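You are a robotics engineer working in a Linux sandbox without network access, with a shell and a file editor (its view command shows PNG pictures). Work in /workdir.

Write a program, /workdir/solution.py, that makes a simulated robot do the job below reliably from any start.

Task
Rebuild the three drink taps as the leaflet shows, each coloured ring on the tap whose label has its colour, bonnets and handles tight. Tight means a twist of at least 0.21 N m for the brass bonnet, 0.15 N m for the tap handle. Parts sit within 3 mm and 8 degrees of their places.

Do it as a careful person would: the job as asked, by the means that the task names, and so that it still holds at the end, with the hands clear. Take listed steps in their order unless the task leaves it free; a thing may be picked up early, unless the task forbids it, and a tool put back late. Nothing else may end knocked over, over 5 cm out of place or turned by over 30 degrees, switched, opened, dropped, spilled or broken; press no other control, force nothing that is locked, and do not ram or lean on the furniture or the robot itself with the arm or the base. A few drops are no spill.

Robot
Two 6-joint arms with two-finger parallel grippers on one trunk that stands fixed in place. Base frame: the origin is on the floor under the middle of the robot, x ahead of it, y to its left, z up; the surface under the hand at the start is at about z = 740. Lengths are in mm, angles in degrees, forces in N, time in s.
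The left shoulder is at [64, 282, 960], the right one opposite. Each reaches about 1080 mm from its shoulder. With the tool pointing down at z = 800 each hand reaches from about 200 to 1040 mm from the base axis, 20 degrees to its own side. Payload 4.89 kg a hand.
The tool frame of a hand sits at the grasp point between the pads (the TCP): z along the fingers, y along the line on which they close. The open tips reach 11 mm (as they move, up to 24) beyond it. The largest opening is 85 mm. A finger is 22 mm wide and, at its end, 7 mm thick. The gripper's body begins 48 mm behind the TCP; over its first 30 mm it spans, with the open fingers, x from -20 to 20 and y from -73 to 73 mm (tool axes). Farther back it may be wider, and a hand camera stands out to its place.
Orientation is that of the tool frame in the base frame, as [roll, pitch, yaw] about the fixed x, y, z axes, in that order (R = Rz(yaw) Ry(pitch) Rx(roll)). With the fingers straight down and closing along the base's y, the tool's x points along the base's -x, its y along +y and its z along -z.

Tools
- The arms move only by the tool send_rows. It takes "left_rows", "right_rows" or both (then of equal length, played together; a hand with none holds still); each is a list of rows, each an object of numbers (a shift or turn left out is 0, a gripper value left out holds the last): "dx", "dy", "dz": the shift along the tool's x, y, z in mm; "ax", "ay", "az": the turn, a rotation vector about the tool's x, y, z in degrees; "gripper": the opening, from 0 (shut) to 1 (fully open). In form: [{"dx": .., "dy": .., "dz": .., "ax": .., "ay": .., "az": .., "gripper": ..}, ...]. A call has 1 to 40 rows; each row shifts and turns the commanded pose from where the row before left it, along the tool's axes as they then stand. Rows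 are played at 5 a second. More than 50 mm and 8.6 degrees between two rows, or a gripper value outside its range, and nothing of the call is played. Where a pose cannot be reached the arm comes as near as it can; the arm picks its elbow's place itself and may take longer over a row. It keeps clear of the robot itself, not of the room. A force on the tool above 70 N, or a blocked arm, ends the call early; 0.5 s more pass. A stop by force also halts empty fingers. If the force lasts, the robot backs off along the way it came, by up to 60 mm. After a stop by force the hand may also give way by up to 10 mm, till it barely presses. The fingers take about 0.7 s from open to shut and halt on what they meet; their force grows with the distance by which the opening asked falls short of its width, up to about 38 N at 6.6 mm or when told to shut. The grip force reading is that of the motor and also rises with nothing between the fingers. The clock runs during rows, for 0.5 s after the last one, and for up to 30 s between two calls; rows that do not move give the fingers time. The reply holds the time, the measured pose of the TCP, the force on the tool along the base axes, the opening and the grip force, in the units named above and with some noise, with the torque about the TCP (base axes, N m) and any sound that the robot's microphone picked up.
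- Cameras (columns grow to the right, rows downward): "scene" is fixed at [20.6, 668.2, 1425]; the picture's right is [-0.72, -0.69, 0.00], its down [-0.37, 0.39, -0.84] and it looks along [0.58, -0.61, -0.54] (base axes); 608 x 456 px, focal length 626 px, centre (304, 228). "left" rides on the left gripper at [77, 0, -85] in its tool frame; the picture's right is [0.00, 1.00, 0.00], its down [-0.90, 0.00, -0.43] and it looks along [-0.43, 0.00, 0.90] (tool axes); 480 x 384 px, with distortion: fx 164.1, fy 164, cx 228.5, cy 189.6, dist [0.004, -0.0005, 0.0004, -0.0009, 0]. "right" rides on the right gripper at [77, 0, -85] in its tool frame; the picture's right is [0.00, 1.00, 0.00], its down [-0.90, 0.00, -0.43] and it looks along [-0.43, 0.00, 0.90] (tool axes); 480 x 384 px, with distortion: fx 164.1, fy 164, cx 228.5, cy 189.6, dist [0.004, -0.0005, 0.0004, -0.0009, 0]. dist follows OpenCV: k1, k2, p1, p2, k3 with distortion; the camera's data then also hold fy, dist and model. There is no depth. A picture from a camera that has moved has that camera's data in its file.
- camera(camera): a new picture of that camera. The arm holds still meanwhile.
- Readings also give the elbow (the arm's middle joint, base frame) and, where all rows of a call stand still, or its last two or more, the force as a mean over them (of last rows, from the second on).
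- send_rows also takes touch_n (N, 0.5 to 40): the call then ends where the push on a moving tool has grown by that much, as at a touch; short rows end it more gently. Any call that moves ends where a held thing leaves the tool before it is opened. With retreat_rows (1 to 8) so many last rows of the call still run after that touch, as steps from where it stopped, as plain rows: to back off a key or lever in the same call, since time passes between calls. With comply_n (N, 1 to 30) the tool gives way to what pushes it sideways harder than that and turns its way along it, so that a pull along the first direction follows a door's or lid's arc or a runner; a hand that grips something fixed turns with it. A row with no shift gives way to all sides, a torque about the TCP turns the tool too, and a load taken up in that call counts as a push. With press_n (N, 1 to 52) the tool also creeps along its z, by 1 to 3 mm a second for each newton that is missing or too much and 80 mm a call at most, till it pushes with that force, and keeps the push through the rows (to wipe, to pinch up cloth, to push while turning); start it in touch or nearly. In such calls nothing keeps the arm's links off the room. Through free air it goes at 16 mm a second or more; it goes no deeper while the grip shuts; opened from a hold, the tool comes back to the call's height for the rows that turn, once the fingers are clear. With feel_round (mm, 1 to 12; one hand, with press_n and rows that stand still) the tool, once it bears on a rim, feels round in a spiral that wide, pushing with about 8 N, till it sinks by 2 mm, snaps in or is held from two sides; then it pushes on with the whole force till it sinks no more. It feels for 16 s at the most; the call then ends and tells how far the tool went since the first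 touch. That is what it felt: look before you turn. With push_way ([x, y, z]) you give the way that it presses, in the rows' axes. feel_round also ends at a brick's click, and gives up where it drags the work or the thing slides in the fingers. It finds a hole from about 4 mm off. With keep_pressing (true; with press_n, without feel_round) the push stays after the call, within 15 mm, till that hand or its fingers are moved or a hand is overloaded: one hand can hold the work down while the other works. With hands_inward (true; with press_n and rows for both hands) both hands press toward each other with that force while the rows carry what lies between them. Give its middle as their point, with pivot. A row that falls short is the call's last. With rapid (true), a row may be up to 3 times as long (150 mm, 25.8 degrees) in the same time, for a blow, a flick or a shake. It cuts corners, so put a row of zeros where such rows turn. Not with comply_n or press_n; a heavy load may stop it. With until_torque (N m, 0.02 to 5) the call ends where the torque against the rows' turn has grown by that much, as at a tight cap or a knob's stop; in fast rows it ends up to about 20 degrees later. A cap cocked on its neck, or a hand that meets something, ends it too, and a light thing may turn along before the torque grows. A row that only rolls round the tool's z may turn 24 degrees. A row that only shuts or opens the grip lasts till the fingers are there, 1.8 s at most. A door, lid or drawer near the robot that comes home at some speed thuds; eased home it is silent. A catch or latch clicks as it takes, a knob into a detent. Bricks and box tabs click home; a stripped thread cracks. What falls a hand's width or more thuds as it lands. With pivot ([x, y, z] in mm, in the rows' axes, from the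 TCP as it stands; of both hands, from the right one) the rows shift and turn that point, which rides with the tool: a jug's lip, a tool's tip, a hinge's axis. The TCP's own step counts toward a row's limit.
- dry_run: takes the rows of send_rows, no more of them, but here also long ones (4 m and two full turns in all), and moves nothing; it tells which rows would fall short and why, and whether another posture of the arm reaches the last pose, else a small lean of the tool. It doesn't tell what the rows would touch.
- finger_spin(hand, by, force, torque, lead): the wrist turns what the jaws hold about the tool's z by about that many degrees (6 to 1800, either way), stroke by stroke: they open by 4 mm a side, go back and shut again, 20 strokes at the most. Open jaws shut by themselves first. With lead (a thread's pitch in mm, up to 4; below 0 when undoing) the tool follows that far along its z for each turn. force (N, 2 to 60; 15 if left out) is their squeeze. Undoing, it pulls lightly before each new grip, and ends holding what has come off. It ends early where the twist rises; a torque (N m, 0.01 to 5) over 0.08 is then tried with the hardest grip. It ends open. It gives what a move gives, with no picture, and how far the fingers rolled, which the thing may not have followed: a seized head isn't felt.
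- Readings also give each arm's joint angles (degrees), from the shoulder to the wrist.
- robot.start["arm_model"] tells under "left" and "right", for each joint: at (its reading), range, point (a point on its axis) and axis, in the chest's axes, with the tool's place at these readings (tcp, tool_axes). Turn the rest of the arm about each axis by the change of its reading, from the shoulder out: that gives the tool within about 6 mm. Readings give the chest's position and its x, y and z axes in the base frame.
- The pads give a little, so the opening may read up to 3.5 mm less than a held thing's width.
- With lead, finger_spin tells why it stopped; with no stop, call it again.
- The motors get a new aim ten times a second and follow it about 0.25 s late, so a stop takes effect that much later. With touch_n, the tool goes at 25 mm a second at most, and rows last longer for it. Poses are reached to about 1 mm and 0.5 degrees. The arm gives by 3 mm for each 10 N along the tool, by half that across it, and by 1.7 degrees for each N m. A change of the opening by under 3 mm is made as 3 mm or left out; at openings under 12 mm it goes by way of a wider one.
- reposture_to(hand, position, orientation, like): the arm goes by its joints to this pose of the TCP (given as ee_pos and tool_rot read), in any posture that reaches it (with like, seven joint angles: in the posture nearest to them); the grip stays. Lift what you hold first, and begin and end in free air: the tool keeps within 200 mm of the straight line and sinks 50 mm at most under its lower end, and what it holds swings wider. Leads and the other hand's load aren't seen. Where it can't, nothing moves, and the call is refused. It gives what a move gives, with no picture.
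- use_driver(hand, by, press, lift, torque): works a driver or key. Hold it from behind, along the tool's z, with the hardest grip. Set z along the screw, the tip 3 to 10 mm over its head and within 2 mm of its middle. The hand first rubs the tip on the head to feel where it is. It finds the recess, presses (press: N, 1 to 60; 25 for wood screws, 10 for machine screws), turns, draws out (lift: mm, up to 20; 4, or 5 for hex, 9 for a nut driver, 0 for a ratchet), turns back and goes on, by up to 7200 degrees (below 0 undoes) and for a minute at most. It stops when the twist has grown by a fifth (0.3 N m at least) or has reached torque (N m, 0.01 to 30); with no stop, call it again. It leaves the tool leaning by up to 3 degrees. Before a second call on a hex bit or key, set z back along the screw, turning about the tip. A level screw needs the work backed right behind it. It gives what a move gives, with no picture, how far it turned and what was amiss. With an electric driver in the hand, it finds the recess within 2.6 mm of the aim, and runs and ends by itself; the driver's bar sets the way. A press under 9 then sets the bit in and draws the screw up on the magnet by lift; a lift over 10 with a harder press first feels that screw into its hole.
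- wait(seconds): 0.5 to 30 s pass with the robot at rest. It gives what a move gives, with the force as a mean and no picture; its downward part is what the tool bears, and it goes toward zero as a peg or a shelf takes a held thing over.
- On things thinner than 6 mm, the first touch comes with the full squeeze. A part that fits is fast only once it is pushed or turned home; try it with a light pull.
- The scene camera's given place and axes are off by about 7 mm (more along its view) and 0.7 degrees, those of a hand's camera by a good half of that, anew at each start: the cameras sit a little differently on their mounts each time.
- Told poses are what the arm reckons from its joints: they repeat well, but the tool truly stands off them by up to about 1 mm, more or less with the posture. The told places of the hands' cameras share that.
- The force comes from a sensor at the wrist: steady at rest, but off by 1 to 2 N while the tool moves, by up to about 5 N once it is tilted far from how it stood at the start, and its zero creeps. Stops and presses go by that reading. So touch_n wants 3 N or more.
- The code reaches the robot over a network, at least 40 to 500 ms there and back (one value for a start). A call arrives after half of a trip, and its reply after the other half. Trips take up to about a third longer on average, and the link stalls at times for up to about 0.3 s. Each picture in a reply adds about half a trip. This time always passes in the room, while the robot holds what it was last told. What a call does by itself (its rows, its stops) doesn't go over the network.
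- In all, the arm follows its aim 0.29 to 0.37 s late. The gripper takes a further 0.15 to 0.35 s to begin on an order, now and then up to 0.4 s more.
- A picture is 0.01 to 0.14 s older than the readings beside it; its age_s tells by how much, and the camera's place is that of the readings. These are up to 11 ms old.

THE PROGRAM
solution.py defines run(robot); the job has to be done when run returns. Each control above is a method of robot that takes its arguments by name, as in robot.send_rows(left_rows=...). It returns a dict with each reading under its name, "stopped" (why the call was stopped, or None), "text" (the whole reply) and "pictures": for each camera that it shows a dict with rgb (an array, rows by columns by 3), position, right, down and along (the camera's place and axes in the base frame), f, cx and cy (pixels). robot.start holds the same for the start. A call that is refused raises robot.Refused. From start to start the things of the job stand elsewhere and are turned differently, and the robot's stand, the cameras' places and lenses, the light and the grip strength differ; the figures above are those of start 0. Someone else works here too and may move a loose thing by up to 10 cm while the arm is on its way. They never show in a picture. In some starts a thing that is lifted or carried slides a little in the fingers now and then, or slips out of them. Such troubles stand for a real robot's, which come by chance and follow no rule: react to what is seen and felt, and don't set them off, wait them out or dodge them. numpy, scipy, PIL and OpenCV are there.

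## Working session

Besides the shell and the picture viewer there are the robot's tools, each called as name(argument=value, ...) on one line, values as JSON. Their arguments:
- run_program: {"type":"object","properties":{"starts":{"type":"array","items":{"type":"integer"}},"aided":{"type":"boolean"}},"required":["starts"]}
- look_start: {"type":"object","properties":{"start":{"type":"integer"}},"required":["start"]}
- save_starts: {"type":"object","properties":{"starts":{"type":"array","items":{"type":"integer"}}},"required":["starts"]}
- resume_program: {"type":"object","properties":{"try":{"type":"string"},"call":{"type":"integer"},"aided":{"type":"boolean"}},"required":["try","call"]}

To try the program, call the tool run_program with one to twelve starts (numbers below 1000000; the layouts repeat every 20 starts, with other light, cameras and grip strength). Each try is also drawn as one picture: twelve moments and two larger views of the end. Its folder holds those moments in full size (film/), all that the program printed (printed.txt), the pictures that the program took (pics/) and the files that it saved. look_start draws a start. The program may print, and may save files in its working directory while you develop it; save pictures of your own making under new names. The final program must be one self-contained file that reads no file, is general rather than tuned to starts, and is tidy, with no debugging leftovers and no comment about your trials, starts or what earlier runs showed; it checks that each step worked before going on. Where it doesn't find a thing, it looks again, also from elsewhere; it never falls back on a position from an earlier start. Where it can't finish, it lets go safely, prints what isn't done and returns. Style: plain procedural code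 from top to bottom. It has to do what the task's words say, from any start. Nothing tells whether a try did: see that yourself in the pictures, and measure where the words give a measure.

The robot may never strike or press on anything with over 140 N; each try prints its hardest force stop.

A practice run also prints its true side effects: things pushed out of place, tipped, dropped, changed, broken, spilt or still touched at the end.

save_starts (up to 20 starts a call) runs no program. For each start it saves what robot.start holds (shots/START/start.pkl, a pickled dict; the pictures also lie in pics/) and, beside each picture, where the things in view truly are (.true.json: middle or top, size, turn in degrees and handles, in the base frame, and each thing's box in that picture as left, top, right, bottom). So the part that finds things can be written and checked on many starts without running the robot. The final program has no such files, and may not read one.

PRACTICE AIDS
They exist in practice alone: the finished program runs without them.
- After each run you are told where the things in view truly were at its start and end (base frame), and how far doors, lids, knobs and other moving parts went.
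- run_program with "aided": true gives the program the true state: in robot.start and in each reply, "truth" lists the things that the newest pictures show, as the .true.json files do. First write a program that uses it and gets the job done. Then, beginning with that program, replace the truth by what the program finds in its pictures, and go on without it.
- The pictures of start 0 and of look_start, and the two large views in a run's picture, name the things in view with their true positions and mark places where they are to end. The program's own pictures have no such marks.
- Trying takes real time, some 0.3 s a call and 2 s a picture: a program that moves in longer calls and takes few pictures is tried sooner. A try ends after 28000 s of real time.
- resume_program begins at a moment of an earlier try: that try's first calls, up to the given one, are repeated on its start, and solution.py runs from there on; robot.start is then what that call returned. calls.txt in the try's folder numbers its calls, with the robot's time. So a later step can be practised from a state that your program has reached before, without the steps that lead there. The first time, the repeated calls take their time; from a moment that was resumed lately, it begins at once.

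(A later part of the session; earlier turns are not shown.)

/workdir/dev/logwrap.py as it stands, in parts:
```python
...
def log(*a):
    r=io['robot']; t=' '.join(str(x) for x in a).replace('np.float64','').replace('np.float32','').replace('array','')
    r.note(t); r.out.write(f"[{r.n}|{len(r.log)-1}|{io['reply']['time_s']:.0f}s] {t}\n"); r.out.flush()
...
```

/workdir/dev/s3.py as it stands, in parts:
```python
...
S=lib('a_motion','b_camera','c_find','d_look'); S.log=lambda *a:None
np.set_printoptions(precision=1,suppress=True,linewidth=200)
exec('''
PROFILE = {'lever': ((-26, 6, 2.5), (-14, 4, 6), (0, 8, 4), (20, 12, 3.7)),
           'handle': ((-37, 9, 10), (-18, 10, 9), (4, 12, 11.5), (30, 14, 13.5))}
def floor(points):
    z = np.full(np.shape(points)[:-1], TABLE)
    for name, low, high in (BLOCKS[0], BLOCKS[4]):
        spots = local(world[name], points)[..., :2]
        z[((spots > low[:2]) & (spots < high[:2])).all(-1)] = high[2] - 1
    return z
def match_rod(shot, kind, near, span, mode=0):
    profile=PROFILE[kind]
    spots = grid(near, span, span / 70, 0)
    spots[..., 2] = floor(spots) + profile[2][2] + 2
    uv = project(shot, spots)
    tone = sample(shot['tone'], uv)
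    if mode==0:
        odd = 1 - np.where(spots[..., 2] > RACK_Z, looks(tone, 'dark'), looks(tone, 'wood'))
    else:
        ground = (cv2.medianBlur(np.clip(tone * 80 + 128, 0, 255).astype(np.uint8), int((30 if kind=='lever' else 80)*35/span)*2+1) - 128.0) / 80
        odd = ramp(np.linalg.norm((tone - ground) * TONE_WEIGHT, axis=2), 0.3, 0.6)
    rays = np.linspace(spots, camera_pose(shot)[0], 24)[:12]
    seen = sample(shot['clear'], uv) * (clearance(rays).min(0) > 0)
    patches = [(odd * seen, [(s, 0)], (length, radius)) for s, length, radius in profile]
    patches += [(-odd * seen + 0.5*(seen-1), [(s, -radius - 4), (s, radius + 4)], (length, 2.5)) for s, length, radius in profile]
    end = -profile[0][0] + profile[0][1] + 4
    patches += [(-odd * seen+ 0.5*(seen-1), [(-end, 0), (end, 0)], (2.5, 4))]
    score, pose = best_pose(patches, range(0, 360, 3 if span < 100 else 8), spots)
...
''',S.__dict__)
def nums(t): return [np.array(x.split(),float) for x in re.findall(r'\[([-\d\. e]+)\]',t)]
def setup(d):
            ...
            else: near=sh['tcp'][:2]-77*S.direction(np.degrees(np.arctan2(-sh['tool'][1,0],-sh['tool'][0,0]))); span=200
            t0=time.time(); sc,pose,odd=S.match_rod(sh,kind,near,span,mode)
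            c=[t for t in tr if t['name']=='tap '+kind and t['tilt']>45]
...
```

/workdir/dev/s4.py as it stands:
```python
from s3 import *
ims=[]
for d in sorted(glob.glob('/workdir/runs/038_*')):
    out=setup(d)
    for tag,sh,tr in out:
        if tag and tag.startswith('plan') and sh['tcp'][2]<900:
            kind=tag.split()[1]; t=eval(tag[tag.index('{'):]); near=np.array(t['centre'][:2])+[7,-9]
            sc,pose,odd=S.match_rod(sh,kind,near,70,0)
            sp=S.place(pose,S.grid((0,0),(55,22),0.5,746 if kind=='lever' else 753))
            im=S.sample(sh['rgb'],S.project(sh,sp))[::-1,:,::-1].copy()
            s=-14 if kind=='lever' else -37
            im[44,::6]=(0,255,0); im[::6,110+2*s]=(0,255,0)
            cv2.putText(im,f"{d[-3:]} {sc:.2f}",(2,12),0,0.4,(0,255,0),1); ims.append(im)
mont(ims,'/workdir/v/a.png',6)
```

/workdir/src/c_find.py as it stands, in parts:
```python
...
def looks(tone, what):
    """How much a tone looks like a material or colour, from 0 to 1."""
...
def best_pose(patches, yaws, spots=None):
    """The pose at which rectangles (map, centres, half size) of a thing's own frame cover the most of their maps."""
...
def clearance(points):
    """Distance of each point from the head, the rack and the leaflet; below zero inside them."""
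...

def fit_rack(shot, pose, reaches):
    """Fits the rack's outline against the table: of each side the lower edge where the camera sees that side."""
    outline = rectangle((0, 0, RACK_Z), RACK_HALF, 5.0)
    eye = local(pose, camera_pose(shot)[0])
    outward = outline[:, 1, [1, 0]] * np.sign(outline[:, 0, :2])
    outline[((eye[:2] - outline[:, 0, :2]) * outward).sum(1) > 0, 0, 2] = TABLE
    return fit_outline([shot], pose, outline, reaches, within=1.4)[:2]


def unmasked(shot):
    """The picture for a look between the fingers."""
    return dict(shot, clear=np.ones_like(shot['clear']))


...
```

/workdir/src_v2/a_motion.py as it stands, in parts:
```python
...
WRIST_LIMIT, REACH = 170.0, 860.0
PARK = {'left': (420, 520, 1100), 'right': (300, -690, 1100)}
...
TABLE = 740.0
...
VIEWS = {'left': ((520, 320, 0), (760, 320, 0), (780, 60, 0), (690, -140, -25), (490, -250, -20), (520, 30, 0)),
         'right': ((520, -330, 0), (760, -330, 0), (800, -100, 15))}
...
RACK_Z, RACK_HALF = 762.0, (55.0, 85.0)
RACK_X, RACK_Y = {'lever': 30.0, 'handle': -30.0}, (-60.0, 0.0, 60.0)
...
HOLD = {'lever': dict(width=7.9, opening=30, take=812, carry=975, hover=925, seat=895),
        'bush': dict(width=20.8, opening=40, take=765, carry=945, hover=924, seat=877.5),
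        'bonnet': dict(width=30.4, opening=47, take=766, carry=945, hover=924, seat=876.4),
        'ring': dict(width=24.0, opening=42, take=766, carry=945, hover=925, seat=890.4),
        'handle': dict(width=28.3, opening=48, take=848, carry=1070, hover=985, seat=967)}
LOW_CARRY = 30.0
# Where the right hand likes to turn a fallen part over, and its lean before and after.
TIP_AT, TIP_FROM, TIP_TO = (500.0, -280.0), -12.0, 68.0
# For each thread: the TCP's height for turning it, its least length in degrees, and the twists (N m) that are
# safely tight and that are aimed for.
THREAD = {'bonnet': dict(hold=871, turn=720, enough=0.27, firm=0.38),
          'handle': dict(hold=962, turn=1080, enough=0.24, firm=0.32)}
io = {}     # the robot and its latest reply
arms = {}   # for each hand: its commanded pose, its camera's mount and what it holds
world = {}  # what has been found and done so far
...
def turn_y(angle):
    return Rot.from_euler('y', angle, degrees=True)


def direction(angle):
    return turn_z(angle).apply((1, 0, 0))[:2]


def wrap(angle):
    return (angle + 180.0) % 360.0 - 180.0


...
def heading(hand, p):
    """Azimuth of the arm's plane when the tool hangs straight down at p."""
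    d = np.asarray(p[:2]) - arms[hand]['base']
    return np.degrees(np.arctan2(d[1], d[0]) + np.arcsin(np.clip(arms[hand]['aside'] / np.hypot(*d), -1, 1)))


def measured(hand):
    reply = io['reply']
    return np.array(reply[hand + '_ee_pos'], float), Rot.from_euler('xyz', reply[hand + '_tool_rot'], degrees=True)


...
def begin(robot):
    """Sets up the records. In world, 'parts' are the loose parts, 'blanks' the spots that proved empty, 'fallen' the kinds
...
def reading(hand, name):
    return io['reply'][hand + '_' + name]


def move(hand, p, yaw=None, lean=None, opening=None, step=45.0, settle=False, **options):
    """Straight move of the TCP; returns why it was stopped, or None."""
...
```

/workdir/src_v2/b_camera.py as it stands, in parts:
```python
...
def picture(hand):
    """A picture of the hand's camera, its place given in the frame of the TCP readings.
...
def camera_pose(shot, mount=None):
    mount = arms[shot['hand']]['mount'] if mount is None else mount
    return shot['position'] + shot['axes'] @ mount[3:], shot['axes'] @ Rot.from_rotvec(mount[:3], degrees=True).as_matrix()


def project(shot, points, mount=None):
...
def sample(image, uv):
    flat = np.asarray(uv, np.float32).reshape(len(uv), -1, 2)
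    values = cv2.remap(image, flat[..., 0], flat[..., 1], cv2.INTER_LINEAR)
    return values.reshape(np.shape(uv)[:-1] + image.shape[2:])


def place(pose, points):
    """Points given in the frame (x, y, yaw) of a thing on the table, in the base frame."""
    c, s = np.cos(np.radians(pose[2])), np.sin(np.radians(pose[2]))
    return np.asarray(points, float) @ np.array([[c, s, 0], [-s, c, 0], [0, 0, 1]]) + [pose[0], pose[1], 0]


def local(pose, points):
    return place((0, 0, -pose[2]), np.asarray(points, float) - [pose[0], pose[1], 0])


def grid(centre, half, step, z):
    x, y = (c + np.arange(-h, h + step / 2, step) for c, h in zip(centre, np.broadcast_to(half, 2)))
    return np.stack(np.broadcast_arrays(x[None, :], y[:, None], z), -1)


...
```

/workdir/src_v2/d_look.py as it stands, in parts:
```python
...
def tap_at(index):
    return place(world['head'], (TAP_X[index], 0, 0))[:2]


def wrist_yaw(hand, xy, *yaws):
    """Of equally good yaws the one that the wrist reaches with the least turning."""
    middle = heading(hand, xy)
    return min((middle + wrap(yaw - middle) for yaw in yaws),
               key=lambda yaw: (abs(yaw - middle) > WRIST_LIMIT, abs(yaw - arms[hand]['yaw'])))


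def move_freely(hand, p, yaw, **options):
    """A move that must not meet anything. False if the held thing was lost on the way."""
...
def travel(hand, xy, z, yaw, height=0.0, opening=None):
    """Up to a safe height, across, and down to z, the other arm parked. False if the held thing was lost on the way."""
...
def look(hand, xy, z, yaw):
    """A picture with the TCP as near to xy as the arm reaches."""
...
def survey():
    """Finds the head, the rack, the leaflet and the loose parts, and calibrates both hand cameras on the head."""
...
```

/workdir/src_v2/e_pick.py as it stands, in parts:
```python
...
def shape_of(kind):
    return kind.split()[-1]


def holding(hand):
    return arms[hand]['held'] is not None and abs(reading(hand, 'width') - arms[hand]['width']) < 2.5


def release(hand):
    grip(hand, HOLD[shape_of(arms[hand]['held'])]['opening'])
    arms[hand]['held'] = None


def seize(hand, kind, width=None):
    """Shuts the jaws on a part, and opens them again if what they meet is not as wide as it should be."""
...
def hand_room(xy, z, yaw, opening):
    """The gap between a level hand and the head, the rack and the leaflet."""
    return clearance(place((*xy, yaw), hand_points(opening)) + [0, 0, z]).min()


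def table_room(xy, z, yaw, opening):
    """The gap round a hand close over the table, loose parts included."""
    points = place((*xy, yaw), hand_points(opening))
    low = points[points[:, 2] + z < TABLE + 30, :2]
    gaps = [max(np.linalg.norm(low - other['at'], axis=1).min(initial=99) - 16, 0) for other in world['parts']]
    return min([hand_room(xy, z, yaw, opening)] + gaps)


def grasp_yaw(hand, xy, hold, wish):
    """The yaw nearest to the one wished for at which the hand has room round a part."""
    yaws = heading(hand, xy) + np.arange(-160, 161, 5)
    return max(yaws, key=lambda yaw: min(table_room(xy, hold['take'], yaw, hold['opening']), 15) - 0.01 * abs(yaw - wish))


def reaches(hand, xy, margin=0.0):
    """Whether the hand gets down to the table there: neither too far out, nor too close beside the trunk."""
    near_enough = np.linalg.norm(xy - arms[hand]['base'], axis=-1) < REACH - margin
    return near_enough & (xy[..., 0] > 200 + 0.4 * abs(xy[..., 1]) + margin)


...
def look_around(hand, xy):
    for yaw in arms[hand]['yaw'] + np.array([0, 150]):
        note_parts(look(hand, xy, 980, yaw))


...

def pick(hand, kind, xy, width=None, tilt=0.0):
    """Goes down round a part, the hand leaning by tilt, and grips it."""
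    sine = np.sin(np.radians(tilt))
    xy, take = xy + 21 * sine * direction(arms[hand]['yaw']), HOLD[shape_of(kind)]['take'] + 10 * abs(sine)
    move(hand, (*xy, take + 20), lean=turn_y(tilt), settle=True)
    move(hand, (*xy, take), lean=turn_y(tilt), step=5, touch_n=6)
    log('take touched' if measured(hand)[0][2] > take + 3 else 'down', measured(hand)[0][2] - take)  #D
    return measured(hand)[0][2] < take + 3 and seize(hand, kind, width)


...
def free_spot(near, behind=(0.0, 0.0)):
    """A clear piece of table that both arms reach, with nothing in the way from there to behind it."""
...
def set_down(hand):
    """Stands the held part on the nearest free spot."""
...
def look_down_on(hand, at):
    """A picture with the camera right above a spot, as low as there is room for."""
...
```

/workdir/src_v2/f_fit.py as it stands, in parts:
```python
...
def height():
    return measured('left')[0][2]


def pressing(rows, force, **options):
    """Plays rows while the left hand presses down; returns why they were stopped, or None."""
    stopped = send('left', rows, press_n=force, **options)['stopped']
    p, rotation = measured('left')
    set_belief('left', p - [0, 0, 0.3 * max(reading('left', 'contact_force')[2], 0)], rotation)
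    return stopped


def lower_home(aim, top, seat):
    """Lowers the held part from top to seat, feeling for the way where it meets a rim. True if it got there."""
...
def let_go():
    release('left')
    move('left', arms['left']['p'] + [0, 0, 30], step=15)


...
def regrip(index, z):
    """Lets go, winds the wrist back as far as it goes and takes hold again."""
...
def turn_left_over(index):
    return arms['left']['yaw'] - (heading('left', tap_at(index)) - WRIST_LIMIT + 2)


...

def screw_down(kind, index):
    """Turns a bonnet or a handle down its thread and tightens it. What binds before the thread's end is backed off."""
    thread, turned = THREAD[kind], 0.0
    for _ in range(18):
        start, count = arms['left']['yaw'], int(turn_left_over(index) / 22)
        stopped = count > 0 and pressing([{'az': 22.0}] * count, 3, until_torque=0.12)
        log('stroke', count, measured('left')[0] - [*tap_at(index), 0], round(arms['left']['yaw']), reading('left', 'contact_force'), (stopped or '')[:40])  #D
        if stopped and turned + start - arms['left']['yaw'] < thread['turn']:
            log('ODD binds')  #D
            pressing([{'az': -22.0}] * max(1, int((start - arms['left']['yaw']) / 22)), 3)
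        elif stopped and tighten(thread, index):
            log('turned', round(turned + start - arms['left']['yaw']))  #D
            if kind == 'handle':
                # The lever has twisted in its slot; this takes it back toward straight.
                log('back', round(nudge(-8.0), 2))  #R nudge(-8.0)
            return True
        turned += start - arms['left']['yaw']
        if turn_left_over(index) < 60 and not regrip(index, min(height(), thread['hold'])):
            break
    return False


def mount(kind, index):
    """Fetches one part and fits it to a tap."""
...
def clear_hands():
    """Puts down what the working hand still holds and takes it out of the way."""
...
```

View /workdir/v/a.png

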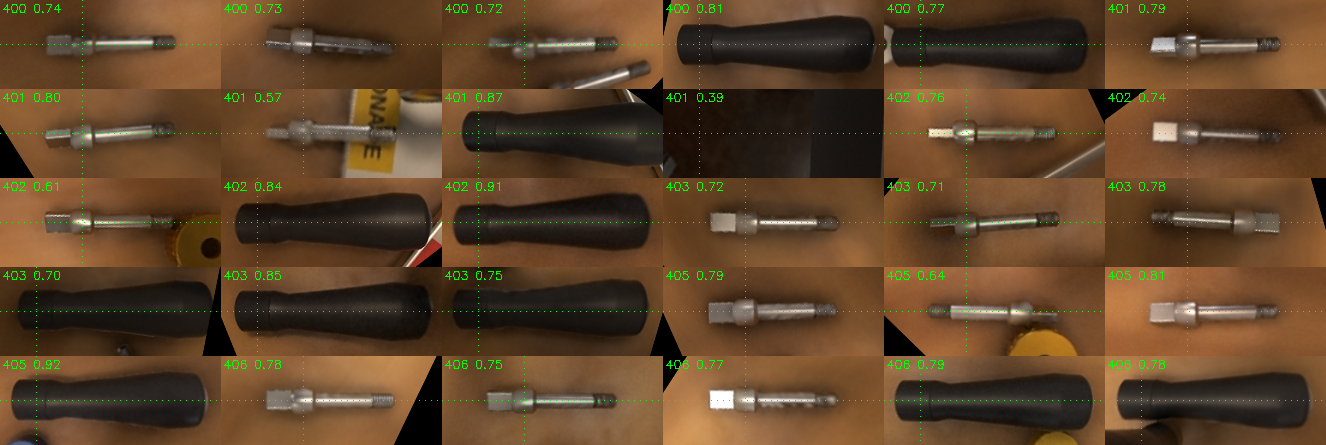

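```bash
cd /workdir; python - <<'E'
p='/workdir/src/c_find.py'; s=open(p).read()
new='''def floor(points):
    """Height of the table, or of the rack on it, under each point."""
    return np.where((abs(local(world['rack'], points)[..., :2]) < RACK_HALF).all(-1), RACK_Z, TABLE)


def match_lying(shot, kind, near, span):
    """Best pose within span for a lever or a handle on its side, its x axis toward its top, and the score from 0 to 1."""
    rod = LYING[kind]
    spots = grid(near, span, span / 70, 0)
    spots[..., 2] = floor(spots) + rod['axis']
    uv = project(shot, spots)
    tone = sample(shot['tone'], uv)
    seen = sample(shot['clear'], uv) * (clearance(np.linspace(spots, camera_pose(shot)[0], 24)[:12]).min(0) > 0)
    grey = seen * (looks(tone, 'white') + looks(tone, 'dark') * (spots[..., 2] < RACK_Z))
    bare = 0.5 * (seen - 1) - grey
    patches = [(bare, [(-rod['half'] - 3, 0), (rod['half'] + 3, 0)], (2.5, 4))]
    for x, half, radius in rod['profile']:
        patches += [(grey, [(x, 0)], (half, radius)), (bare, [(x, -radius - 2), (x, radius + 2)], (half, 2))]
    score, pose = best_pose(patches, np.arange(0, 360, span / 35), spots)
    return score / len(rod['profile']), pose


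'''
s=s.replace("def fit_rack(",new+"def fit_rack(")
open(p,'w').write(s)
p='/workdir/src/a_motion.py'; s=open(p).read()
s=s.replace('''# For each thread:''','''# A lever and a handle on their sides: half their length, their axis' height, and their stretches (middle, half length, radius).
LYING = {'lever': dict(half=32, axis=6.5, profile=((-26, 6, 4), (-14, 4, 6), (0, 8, 4), (14, 5, 4), (26, 6, 3.3))),
         'handle': dict(half=46, axis=13, profile=((-37, 9, 10), (-18, 10, 9), (4, 12, 11.5), (30, 14, 14)))}
# For each thread:''')
open(p,'w').write(s)
E
cd dev; python - <<'E'
s=open('s3.py').read()
a=s.index("exec('''"); b=s.index("def nums")
s=s[:a]+s[b:]
s=s.replace("sc,pose,odd=S.match_rod(sh,kind,near,span,mode)","sc,pose=S.match_lying(sh,kind,near,span)")
open('s3.py','w').write(s)
s=open('s4.py').read()
s=s.replace("sc,pose,odd=S.match_rod(sh,kind,near,70,0)","""sc,pose=S.match_lying(sh,kind,near,70)
            bp=S.best_pose; S.best_pose=lambda p,y,sp: bp(p,pose[2]+180+np.arange(-10,11,2),sp); s2=S.match_lying(sh,kind,near,70)[0]; S.best_pose=bp""").replace('{sc:.2f}"','{sc:.2f} flip {s2:.2f}"')
open('s4.py','w').write(s)
E
python s3.py 0 & python s4.py; wait
```

```text
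400 fl 0.55/0.8 fl 0.46/8.2 pl 0.56/1.4 fl 0.46/1.3 fl 0.36/0.5 pl 0.55/1.0 fl 0.51/1.7 fl 0.50/0.8 pl 0.60/0.0 fh 0.36/-1.0 fh 0.21/-1.0 fh 0.66/2.9 fh 0.64/2.8 ph 0.69/2.0 fh 0.69/2.8 fh 0.66/3.2 ph 0.65/2.0 4.2
401 fl 0.57/1.4 fl 0.01/234.2 pl 0.71/1.4 fl 0.60/5.1 fl 0.62/1.8 pl 0.68/1.0 fl 0.31/27.8 fl 0.27/26.8 pl 0.38/26.5 fh 0.61/2.4 fh 0.62/1.4 ph 0.71/3.2 fh 0.59/296.2 fh 0.63/1.1 fh 0.61/1.8 fh 0.62/1.6 ph 0.35/41.9 3.9
402 fl 0.48/0.7 fl 0.57/1.2 pl 0.55/0.0 fl 0.60/6.5 fl 0.55/10.5 pl 0.61/1.0 fl 0.59/6.5 fl 0.52/8.3 pl 0.55/1.0 fh 0.49/2.5 fh 0.55/1.1 ph 0.63/1.0 fh 0.36/244.7 fh 0.38/225.6 fh 0.59/3.1 fh 0.38/150.4 ph 0.68/0.0 3.8
403 fl 0.54/2.6 fl 0.58/9.0 pl 0.62/0.0 fl 0.48/1.6 fl 0.45/12.7 pl 0.54/0.0 fl 0.60/2.7 fl 0.55/3.3 pl 0.61/1.0 fh 0.61/2.3 fh 0.62/1.0 ph 0.70/2.2 fh 0.65/3.0 fh 0.62/6.0 ph 0.70/1.0 fh 0.65/1.5 fh 0.63/3.6 ph 0.78/2.0 3.9
405 fl 0.61/3.4 fl 0.62/5.0 pl 0.70/0.0 fl 0.68/0.2 fl 0.51/4.3 pl 0.58/1.0 fl 0.62/2.6 fl 0.51/2.2 pl 0.70/1.4 fh 0.68/1.7 fh 0.69/1.9 ph 0.75/2.2 fh 0.27/505.6 fh 0.27/502.5 fh 0.25/503.9 fh 0.29/505.6 0.8
406 fl 0.50/3.0 fl 0.46/1.9 pl 0.60/0.0 fl 0.54/1.1 fl 0.41/9.5 pl 0.65/1.0 fl 0.60/2.2 fl 0.58/3.1 pl 0.62/0.0 fh 0.30/-1.0 fh 0.34/-1.0 fh 0.67/1.0 fh 0.65/2.0 ph 0.69/1.0 fh 0.74/2.2 fh 0.69/2.0 ph 0.73/1.0 4.4
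```

View /workdir/v/a.png

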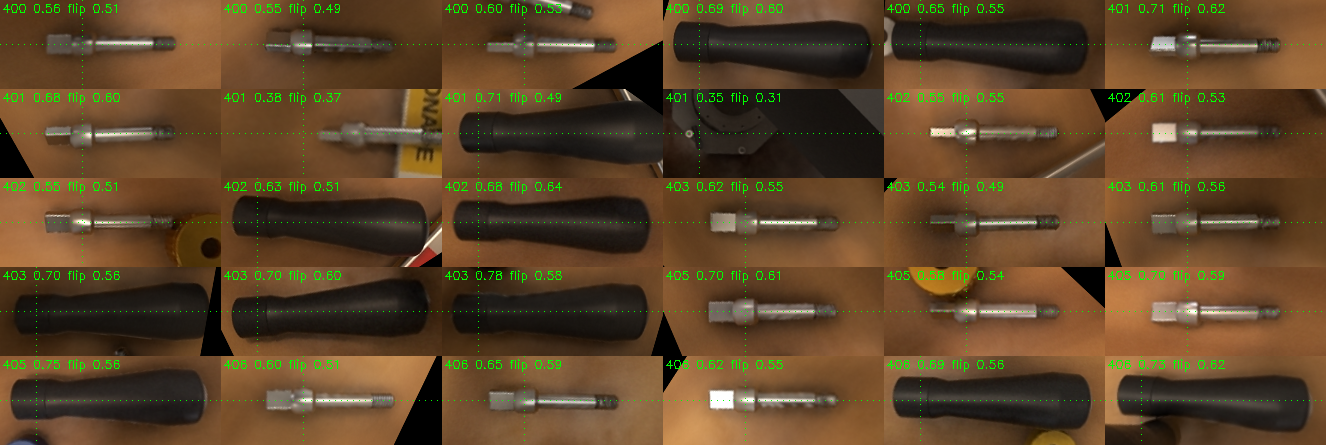

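```bash
cd /workdir; python - <<'E'
def sub(p,old,new,n=1):
    p='/workdir/src/'+p; s=open(p).read(); assert s.count(old)==n,(p,old,s.count(old)); open(p,'w').write(s.replace(old,new))
sub('a_motion.py','''        'handle': dict(width=28.3, opening=48, take=848, carry=1070, hover=985, seat=967)}
''','''        'handle': dict(width=28.3, opening=48, take=848, carry=1070, hover=985, seat=967),
        'lying_lever': dict(width=12.8, opening=26, take=765, carry=945),
        'lying_handle': dict(width=20.0, opening=36, take=765, carry=945)}
''')
s=open('src/a_motion.py').read()
a=s.index("# A lever and a handle on their sides"); b=s.index("# For each thread:")
s=s[:a]+'''# A lever and a handle on their sides, measured from their middles toward their tops: half their length, the height and
# slope of their axis, where the right and the left hand take them, and their stretches (middle, half length, radius).
LYING = {'lever': dict(half=32, axis=6.5, slope=-4, right=-14, left=35,
                       profile=((-26, 6, 4), (-14, 4, 6), (0, 8, 4), (14, 5, 4), (26, 6, 3.3))),
         'handle': dict(half=46, axis=10.5, slope=3, right=-37, left=38,
                        profile=((-37, 9, 10), (-18, 10, 9), (4, 12, 11.5), (30, 14, 14)))}
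HAND_OVER_AT = (480.0, 50.0, 1100.0)
'''+s[b:]
open('src/a_motion.py','w').write(s)

sub('e_pick.py','''def pick(hand, kind, xy, width=None, tilt=0.0):
    """Goes down round a part, the hand leaning by tilt, and grips it."""
    sine = np.sin(np.radians(tilt))
    xy, take = xy + 21 * sine * direction(arms[hand]['yaw']), HOLD[shape_of(kind)]['take'] + 10 * abs(sine)
''','''def take_height(kind, xy):
    return HOLD[shape_of(kind)]['take'] + floor((*xy, 0)) - TABLE


def pick(hand, kind, xy, width=None, tilt=0.0):
    """Goes down round a part, the hand leaning by tilt, and grips it."""
    sine = np.sin(np.radians(tilt))
    xy, take = xy + 21 * sine * direction(arms[hand]['yaw']), take_height(kind, xy) + 10 * abs(sine)
''')
print(open('src/e_pick.py').read()[3300:5200])
E
sed -n 140,182p src/e_pick.py; sed -n 258,290p src/e_pick.py; sed -n 1,82p src/f_fit.py; sed -n 138,172p src/f_fit.py
```

```text
[hand]:
            note_parts(look(hand, (x - abs(turn), y), VIEW_Z, yaw + turn))
            if candidates(kind):
                return
    raise RuntimeError('no %s was found' % kind)


def approach(hand, kind, xy, yaw):
    """Brings the open hand close over a part on the table and looks between the fingers."""
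    hold = HOLD[shape_of(kind)]
    log('room', round(hand_room(xy, hold['take'], yaw, hold['opening']), 1))  #D
    if hand_room(xy, hold['take'], yaw, hold['opening']) < -3:
        raise RuntimeError('the hand has no room round the %s' % kind)
    travel(hand, xy, hold['take'] + 36, yaw, opening=hold['opening'])
    return unmasked(picture(hand))


def take_height(kind, xy):
    return HOLD[shape_of(kind)]['take'] + floor((*xy, 0)) - TABLE


def pick(hand, kind, xy, width=None, tilt=0.0):
    """Goes down round a part, the hand leaning by tilt, and grips it."""
    sine = np.sin(np.radians(tilt))
    xy, take = xy + 21 * sine * direction(arms[hand]['yaw']), take_height(kind, xy) + 10 * abs(sine)
    move(hand, (*xy, take + 20), lean=turn_y(tilt), settle=True)
    move(hand, (*xy, take), lean=turn_y(tilt), step=5, touch_n=6)
    log('take touched' if measured(hand)[0][2] > take + 3 else 'down', measured(hand)[0][2] - take)  #D
    return measured(hand)[0][2] < take + 3 and seize(hand, kind, width)


def take_part(hand, part):
    """Takes an upright part off the table. False if it is not there, or not in the jaws afterwards."""
    kind, shape = part['kind'], shape_of(part['kind'])
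    forget(part)
    yaw = grasp_yaw(hand, part['at'], HOLD[shape], wrist_yaw(hand, part['at'], world['head'][2] + 90))
    shot = approach(hand, kind, part['at'], yaw)
    score, middle, top = locate(shot, (*part['at'], TABLE), shape, 9)
    xy, share = exact_middle(shot, shape, middle[:2])  #R xy = exact_middle(shot, shape, middle[:2])[0]
    colour = max(COLOURS, key=lambda
    for shift in np.linspace((0, 0, 0), (*behind, 0), 4):
        good &= clearance(spots + shift) > 75
        for part in world['parts']:
            good &= np.linalg.norm((spots + shift)[..., :2] - part['at'], axis=2) > 65
    if not good.any():
        raise RuntimeError('there is no free spot on the table')
    return min(spots[good][:, :2], key=lambda spot: np.linalg.norm(spot - near))


def carry(hand, xy, z, yaw):
    """Brings the held part to xy and z. If it is lost on the way, looks where it went and gives False.

    A small part stays close over the table as far as the hand has room, so that it cannot fall far."""
    arm = arms[hand]
    shape = shape_of(arm['held'])
    low, arrived = HOLD[shape]['take'] + LOW_CARRY, False
    if shape in SHAPES and arm['p'][2] < low + 5:
        poses = np.linspace((*arm['p'][:2], arm['yaw']), (*xy, yaw), 60)
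        room = np.array([hand_room(pose[:2], low, pose[2], arm['width']) for pose in poses])
        count = np.logical_and.accumulate(room >= min(25, room[0] - 1)).sum()
        log('glide', count, round(np.hypot(*(poses[count - 1][:2] - xy))))  #D
        for pose in poses[[0, count - 1]]:
            if holding(hand):
                move_freely(hand, (*pose[:2], low), pose[2], step=25)
        arrived = count == len(poses) and z <= low
    if holding(hand) and not arrived:
        travel(hand, xy, z, yaw, HOLD[shape]['carry'])
    if not holding(hand):
        log('LOST', arm['held'], measured(hand)[0], reading(hand, 'width'))  #D
        world['fallen'].add(arm['held'])
        arm['held'] = None
        look_around(hand, arm['p'][:2])
    return holding(hand)


def set_down(hand):
    """Stands the held part on the nearest free spot."""
    kind = arms[hand]['held']
    hold = HOLD[shape_of(kind)]
    spot = free_spot(arms[hand]['p'][:2])
    if carry(hand, spot, hold['take'] + LOW_CARRY, grasp_yaw(hand, spot, hold, arms[hand]['yaw'])):
        move(hand, (*spot, hold['take'] + 12), settle=True)
        move(hand, (*spot, hold['take'] - 2), step=4, touch_n=4)
            if take_part('left', part):
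                return
        elif take_part('right', part):
            set_down('right')
    raise RuntimeError('the %s could not be picked up' % kind)


def rack_slot(kind, rack):
    return place(rack, (RACK_X[kind], RACK_Y[world[kind]], 0))[:2]


def fetch_from_rack(kind):
    """Gets the next lever or handle into the left hand."""
    hold = HOLD[kind]
    for _ in range(5):
        find_rack()
        rack = world['rack']
        xy = rack_slot(kind, rack)
        travel('left', xy, hold['take'] + 38, wrist_yaw('left', xy, rack[2] + 180), opening=hold['opening'])
        shot = picture('left')
        pose, share = fit_rack(shot, rack, (3, 2))
        log('rack near', pose - rack, round(share, 2))  #D
        in_place = share > 0.4 and np.linalg.norm(rack_slot(kind, pose) - xy) < 4
        if in_place and not move('left', (*xy, hold['take']), step=5, touch_n=6) and seize('left', kind):
            move('left', (*xy, hold['take'] + 30), step=8)
            return
    raise RuntimeError('no %s could be taken from the rack' % kind)


# Assembling

def height():
    return measured('left')[0][2]


def pressing(rows, force, **options):
    """Plays rows while the left hand presses down; returns why they were stopped, or None."""
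    stopped = send('left', rows, press_n=force, **options)['stopped']
    p, rotation = measured('left')
    set_belief('left', p - [0, 0, 0.3 * max(reading('left', 'contact_force')[2], 0)], rotation)
    return stopped


def lower_home(aim, top, seat):
    """Lowers the held part from top to seat, feeling for the way where it meets a rim. True if it got there."""
    kind, yaw = arms['left']['held'], arms['left']['yaw']
    move('left', (*aim, top), settle=True)
    for radius in (3, 4, 6, 0):
        stopped = move('left', (*aim, seat - 5), yaw, step=3, touch_n=4)  #R move('left', (*aim, seat - 5), yaw, step=3, touch_n=4)
        log('lowered', measured('left')[0] - [*aim, seat], reading('left', 'contact_force'), (stopped or '')[:40])  #D
        before = height()
        if radius and before > seat + 3.5 and holding('left'):
            stopped = pressing([{}] * 5, 6, feel_round=radius)  #R pressing([{}] * 5, 6, feel_round=radius)
            log('felt', radius, measured('left')[0] - [*aim, seat], reading('left', 'contact_force'), (stopped or '')[:60])  #D
        if not holding('left'):
            log('ODD lost lowering')  #D
            # It may have dropped into its place: feel for it there.
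            move('left', (*aim, top), yaw)
            release('left')
            return not move('left', (*aim, seat + 2), yaw, step=5, touch_n=4) and seize('left', kind)
        if height() < seat + 3.5:
            return True
        if height() > before - 2:
            move('left', (*aim, before + 4), yaw, settle=True)
    return False


def let_go():
    release('left')
    move('left', arms['left']['p'] + [0, 0, 30], step=15)


def put_back(hand):
    """Returns the held part to the table or to its place in the rack."""
    kind = arms[hand]['held']
    if kind not in RACK_X:
        return set_down(hand)
    xy, take = rack_slot(kind, world['rack']), HOLD[kind]['take']
    if carry(hand, xy, take + 45, wrist_yaw(hand, xy, world['rack'][2] + 180)):
        lower_home(xy, take + 40, take)
    if holding(hand):
        let_go()


def over_tap(index):
    """Brings the held part over its tap. Returns where the TCP has to go down, or None if the part was lost."""
    shape = shape_of(arms['left']['held'])
    hold = HOLD[shape]
    for _ in range(3):
        head = world['head']
        yaw = wrist_yaw('left', tap_at(index), *((head[2], head[2] + 180) if shape == 'lever' else (head[2] + 90,)))
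        if not carry('left', tap_at(index), hold['hover'], yaw):
            return None
        shot = picture('left')
        if head_in_place(shot, index, shape != 'lever'):
            break
        find_head_again(hold['carry'])
    else:
        raise RuntimeError('the tap head is not where it was measured')
    if shape not in SHAPES:
        return tap_at(index)
    foot = shot['tcp'][2] - (arms['left']['gripped_at'] - TABLE)
    score, middle, _ = part_match(unmasked(shot), (*shot['tcp'][:2], foot), shape, 6)  #R middle = part_match(unmasked(shot), (*shot['tcp'][:2], foot), shape, 6)[1]
    xy, share = exact_middle(unmasked(shot), shape, middle[:2], foot)
    log('in hand', round(score, 2), round(share, 2), turn_z(-yaw).apply([*(xy - shot['tcp'][:2]), 0])[:2])  #D
    off_middle = np.dot(xy - shot['tcp'][:2], direction(yaw)) if share > 0.3 else 0.0
    return tap_at(index) - off_middle * direction(yaw)




def mount(kind, index):
    """Fetches one part and fits it to a tap."""
    shape = shape_of(kind)
    hold = HOLD[shape]
    for _ in range(5):
        log('==', kind, index)  #D
        if shape in RACK_X:
            fetch_from_rack(kind)
        else:
            fetch_part(kind)
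        aim = over_tap(index)
        if aim is not None and lower_home(aim, hold['hover'] - 3, hold['seat']):
            break
        if holding('left'):
            log('ODD put back')  #D
            move('left', (*arms['left']['p'][:2], hold['hover']), step=8)
            put_back('left')
    else:
        raise RuntimeError('the %s did not go onto its tap' % kind)
    if shape in RACK_X:
        world[kind] += 1
    tight = shape not in THREAD or screw_down(kind, index)
    if shape == 'handle':
        world['safe'] = 1010
    if holding('left'):
        let_go()
    if not tight:
        raise RuntimeError('the %s did not get tight' % kind)


def clear_hands():
    """Puts down what the working hand still holds and takes it out of the way."""
    hand = world['working']
```

```bash
cd /workdir; cat > dev/sub.py <<'E'
def sub(p,old,new,n=1):
    p='/workdir/src/'+p; s=open(p).read(); assert s.count(old)==n,(p,old,s.count(old)); open(p,'w').write(s.replace(old,new))
def between(p,a,b,new):
    p='/workdir/src/'+p; s=open(p).read(); i=s.index(a); j=s.index(b,i) if b else len(s); open(p,'w').write(s[:i]+new+s[j:])
E
cd dev; python - <<'E'
from sub import *
between('e_pick.py','def approach(','def pick(','''def take_height(kind, xy):
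    return HOLD[shape_of(kind)]['take'] + floor((*xy, 0)) - TABLE


def approach(hand, kind, xy, yaw):
    """Brings the open hand close over a loose part and looks between the fingers."""
    take, opening = take_height(kind, xy), HOLD[shape_of(kind)]['opening']
    log('room', round(hand_room(xy, take, yaw, opening), 1))  #D
    if hand_room(xy, take, yaw, opening) < -3:
        raise RuntimeError('the hand has no room round the %s' % kind)
    travel(hand, xy, take + 36, yaw, opening=opening)
    return unmasked(picture(hand))


''')
sub('e_pick.py','''    if not holding(hand):
        log('LOST', arm['held'], measured(hand)[0], reading(hand, 'width'))  #D
        world['fallen'].add(arm['held'])
        arm['held'] = None
        look_around(hand, arm['p'][:2])
    return holding(hand)
''','''    return still_holding(hand)
''')
sub('e_pick.py','''def carry(hand, xy, z, yaw):
    """Brings the held part to xy and z. If it is lost on the way, looks where it went and gives False.
''','''def still_holding(hand):
    """Whether the part is still in the jaws. If it has slipped out, notes that and looks where it went."""
    arm = arms[hand]
    if arm['held'] and not holding(hand):
        log('LOST', arm['held'], measured(hand)[0], reading(hand, 'width'))  #D
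        world['fallen'].add(arm['held'])
        world['lost_at'], arm['held'] = arm['p'][:2], None
        look_around(hand, world['lost_at'])
    return holding(hand)


def carry(hand, xy, z, yaw):
    """Brings the held part to xy and z; False if it is lost on the way.
''')
sub('e_pick.py','''def set_down(hand):
    """Stands the held part on the nearest free spot."""
    kind = arms[hand]['held']
    hold = HOLD[shape_of(kind)]
    spot = free_spot(arms[hand]['p'][:2])
    if carry(hand, spot, hold['take'] + LOW_CARRY, grasp_yaw(hand, spot, hold, arms[hand]['yaw'])):
''','''def set_down(hand, turn=0.0, beyond=(0.0, 0.0)):
    """Stands the held part on the nearest free spot, turned by about turn; beyond is how far it sticks out."""
    kind = arms[hand]['held']
    hold = HOLD[shape_of(kind)]
    spot = free_spot(arms[hand]['p'][:2], beyond)
    if carry(hand, spot, hold['take'] + LOW_CARRY, grasp_yaw(hand, spot, hold, wrist_yaw(hand, spot, arms[hand]['yaw'] + turn))):
''')
between('e_pick.py','def rack_slot(','def fetch_from_rack(','''def find_lying(kind):
    """Looks for a fallen lever or handle, first where it was lost, and measures it from right above."""
    views = [('left', *world['lost_at'], yaw) for yaw in (0, 120, -120)]
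    for hand, x, y, yaw in views + [(hand, *view) for hand in VIEWS for view in VIEWS[hand]]:
        shot = look(hand, (x, y), 980, yaw)
        score, pose = match_lying(shot, kind, camera_pose(shot)[0][:2], 210)
        log('ODD far', kind, round(score, 2), pose)  #D
        if score > 0.3:
            hand = 'right' if reaches('right', pose[:2]) else 'left'
            score, pose = match_lying(look_down_on(hand, pose[:2]), kind, pose[:2], 70)
            log('ODD near', kind, round(score, 2), pose)  #D
            if score > 0.42:
                return pose
    raise RuntimeError('the %s that fell was not found' % kind)


def hand_over(kind, pose):
    """The right hand raises the lever or handle that it has gripped at pose upright, and the left one takes it from above."""
    rod = LYING[kind]
    p, rotation = measured('right')
    in_hand = rotation.inv().apply(place(pose, (rod['right'], 0, TABLE + rod['axis'])) - p)
    yaw = heading('right', HAND_OVER_AT) + 30
    if carry('right', HAND_OVER_AT[:2], HAND_OVER_AT[2], yaw):
        move_freely('right', HAND_OVER_AT, yaw, lean=turn_y(rod['slope'] - 90), settle=True)
    if not still_holding('right'):
        return False
    p, rotation = measured('right')
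    take = p + rotation.apply(in_hand) + [0, 0, rod['left'] - rod['right']]
    move_freely('left', take + [0, 0, 50], wrist_yaw('left', take, yaw + 180), opening=HOLD[kind]['opening'], settle=True)
    if not move('left', take, step=5, touch_n=6) and seize('left', kind):
        log('ODD handed', measured('left')[0] - take, reading('left', 'width'), reading('left', 'contact_force'))  #D
        release('right')
        return True
    log('ODD not handed', measured('left')[0] - take, io['reply']['stopped'])  #D
    move_freely('left', take + [0, 0, 50], None)
    move_freely('left', PARK['left'], 0)
    if still_holding('right'):
        set_down('right')
    return False


def fetch_lying(kind):
    """Gets a fallen lever or handle into the left hand. That hand first lays it out if the right one cannot take it."""
    held, flip = 'lying_' + kind, 0
    for _ in range(6):
        pose = find_lying(kind) + [0, 0, flip]
        world['lost_at'] = pose[:2]
        world['parts'] = [part for part in world['parts']
                          if (abs(local(pose, (*part['at'], 0))[:2]) > (LYING[kind]['half'], 10)).any()]
        at = place(pose, (LYING[kind]['right'], 0, 0))[:2]
        grasps = [(hand, wrist_yaw(hand, at, pose[2] + turn)) for hand, turn in (('right', 0), ('left', 0), ('left', 180))]
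        merits = [min(table_room(at, take_height(held, at), yaw, HOLD[held]['opening']), 8)
                  if reaches(hand, at) and abs(yaw - heading(hand, at)) < WRIST_LIMIT else -np.inf for hand, yaw in grasps]
        hand, yaw = grasps[np.argmax(merits)]
        log('ODD grasp', hand, yaw, merits)  #D
        approach(hand, held, at, yaw)
        if not pick(hand, held, at):
            flip = 180 - flip
        elif hand == 'left':
            set_down('left', -pose[2], (LYING[kind]['half'], 0))
            world['lost_at'], flip = arms['left']['p'][:2], 0
        elif hand_over(kind, pose):
            return
    raise RuntimeError('the %s that fell could not be picked up' % kind)


def rack_slot(kind, rack):
    return place(rack, (RACK_X[kind], RACK_Y[world[kind]], 0))[:2]


''')
sub('e_pick.py','''            move('left', (*xy, hold['take'] + 30), step=8)
            return
''','''            move('left', (*xy, hold['take'] + 30), step=8)
            return
        if in_place and kind in world['fallen']:
            return fetch_lying(kind)
''')
sub('e_pick.py',"place(pose, (rod['right'], 0, TABLE + rod['axis']))","place(pose, (rod['right'], 0, floor((*p[:2], 0)) + rod['axis']))")

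between('f_fit.py','def lower_home(','def let_go(','''def lower_home(aim, top, seat, slack):
    """Lowers the held part from top to seat, feeling for the way where it meets a rim. True if it came within slack of it."""
    yaw = arms['left']['yaw']
    move('left', (*aim, top), settle=True)
    for radius in (3, 4, 6, 0):
        stopped = move('left', (*aim, seat - 5), yaw, step=3, touch_n=4)  #R move('left', (*aim, seat - 5), yaw, step=3, touch_n=4)
        log('lowered', measured('left')[0] - [*aim, seat], reading('left', 'contact_force'), (stopped or '')[:40])  #D
        before = height()
        if radius and before > seat + slack and holding('left'):
            stopped = pressing([{}] * 5, 6, feel_round=radius)  #R pressing([{}] * 5, 6, feel_round=radius)
            log('felt', radius, measured('left')[0] - [*aim, seat], reading('left', 'contact_force'), (stopped or '')[:60])  #D
        if not still_holding('left') or height() < seat + slack:
            return holding('left')
        if height() > before - 2:
            move('left', (*aim, before + 4), yaw, settle=True)
    return False


def dropped_in(kind, index):
    """A part that was lost right over its tap may have dropped into its place: feels for it there."""
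    hold, xy = HOLD[shape_of(kind)], tap_at(index)
    if holding('left') or np.hypot(*(world['lost_at'] - xy)) > 12:
        return False
    travel('left', xy, hold['hover'], wrist_yaw('left', xy, world['head'][2] + 90), opening=hold['opening'])
    return not move('left', (*xy, hold['seat'] + 2), step=5, touch_n=4) and seize('left', kind)


''')
sub('f_fit.py',"lower_home(xy, take + 40, take)","lower_home(xy, take + 40, take, 9)")
sub('f_fit.py','''def screw_down(''','''def find_slot(index):
    """Unless a lever is plainly home, turns it under a light push until its tongue has dropped into the slot and resists."""
    seat = HOLD['lever']['seat']
    if height() < seat + SLACK and 'lever' not in world['fallen']:
        return True
    done = regrip(index, seat + 5) and pressing([{'az': 5.0}] * 40, 3, until_torque=0.05)  #R return regrip(index, seat + 5) and pressing([{'az': 5.0}] * 40, 3, until_torque=0.05)
    log('ODD slot', measured('left')[0] - [*tap_at(index), seat], turn_left_over(index), reading('left', 'moment'), done)  #D
    return done  #D


def screw_down(''')
sub('f_fit.py','''        if aim is not None and lower_home(aim, hold['hover'] - 3, hold['seat']):
            break
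''','''        slack = LEVER_SLACK if kind == 'lever' else SLACK
        if aim is not None and lower_home(aim, hold['hover'] - 3, hold['seat'], slack) or dropped_in(kind, index):
            break
''')
sub('f_fit.py','''    tight = shape not in THREAD or screw_down(kind, index)
''','''    fast = screw_down(kind, index) if kind in THREAD else kind != 'lever' or find_slot(index)
''')
sub('f_fit.py','''    if not tight:
        raise RuntimeError('the %s did not get tight' % kind)''','''    if not fast:
        raise RuntimeError('the %s did not go fully home' % kind)''')
sub('a_motion.py','LOW_CARRY = 30.0\n','''LOW_CARRY = 30.0
# How far short of its seat a part may stop; a lever stops earlier while its tongue stands across the slot.
SLACK, LEVER_SLACK = 3.5, 16.0
''')
E
cd ..; cat > dev/x9.py <<'E'
# forced drops of levers and handles along their carry
real_send=send
real_fetch=fetch_from_rack
plan={}
def fetch_from_rack(kind):
    key=(kind,world[kind])
    if key not in plan: plan[key]=float(plan['rng'].uniform(20,420)); plan['armed']=key
    real_fetch(kind)
def send(hand, rows, **options):
    key=plan.get('armed')
    if key and hand=='left' and arms['left']['held']==key[0] and 'touch_n' not in options and 'press_n' not in options:
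        for k,row in enumerate(rows):
            plan[key]-=np.linalg.norm([row.get(a,0) for a in ('dx','dy','dz')])
            if plan[key]<0:
                plan['armed']=None
                rows=[dict(r) for r in rows[:k+2]]; rows[max(k-1,0)]['gripper']=(arms['left']['width']+(8 if key[0]=='lever' else 10))/85
                real_send(hand,rows+[{}]*2,**options); real_send(hand,[{'gripper':0.0}])
                io['reply']=dict(io['reply'],stopped='the held thing left the tool')
                log('ODD forced',key,local(world['head'],measured('left')[0]),local(world['rack'],measured('left')[0]))
                return io['reply']
    return real_send(hand,rows,**options)
def where(kind):
    return [(local(world['head'],t['centre']).round().tolist(),local(world['rack'],t['centre'])[:2].round().tolist(),t['tilt']) for t in io['robot'].truth if t['name']=='tap '+kind and t['tilt']>3]
real_find=find_lying
def find_lying(kind):
    log('ODD lies',where(kind)); return real_find(kind)
def main(robot):
    begin(robot); survey(); plan['rng']=np.random.default_rng(int(abs(world['head'][0]*1000)))
    for index in range(3):
        try: mount('lever',index); log('ODD OK')
        except RuntimeError as e:
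            log('ODD FAIL',e,where('lever')); world['lever']=index+1; plan['armed']=None
            if holding('left'): let_go()
    look('left',tap_at(1),1000,world['head'][2]+90)
    log('ODD end',[(local(world['head'],t['centre']).round().tolist(),round(wrap(t['yaw']-world['head'][2])),t['tilt']) for t in io['robot'].truth if t['name']=='tap lever'])
    clear_hands()
E
sh build.sh dev dev/x9.py
```

```text
1374 solution.py
```

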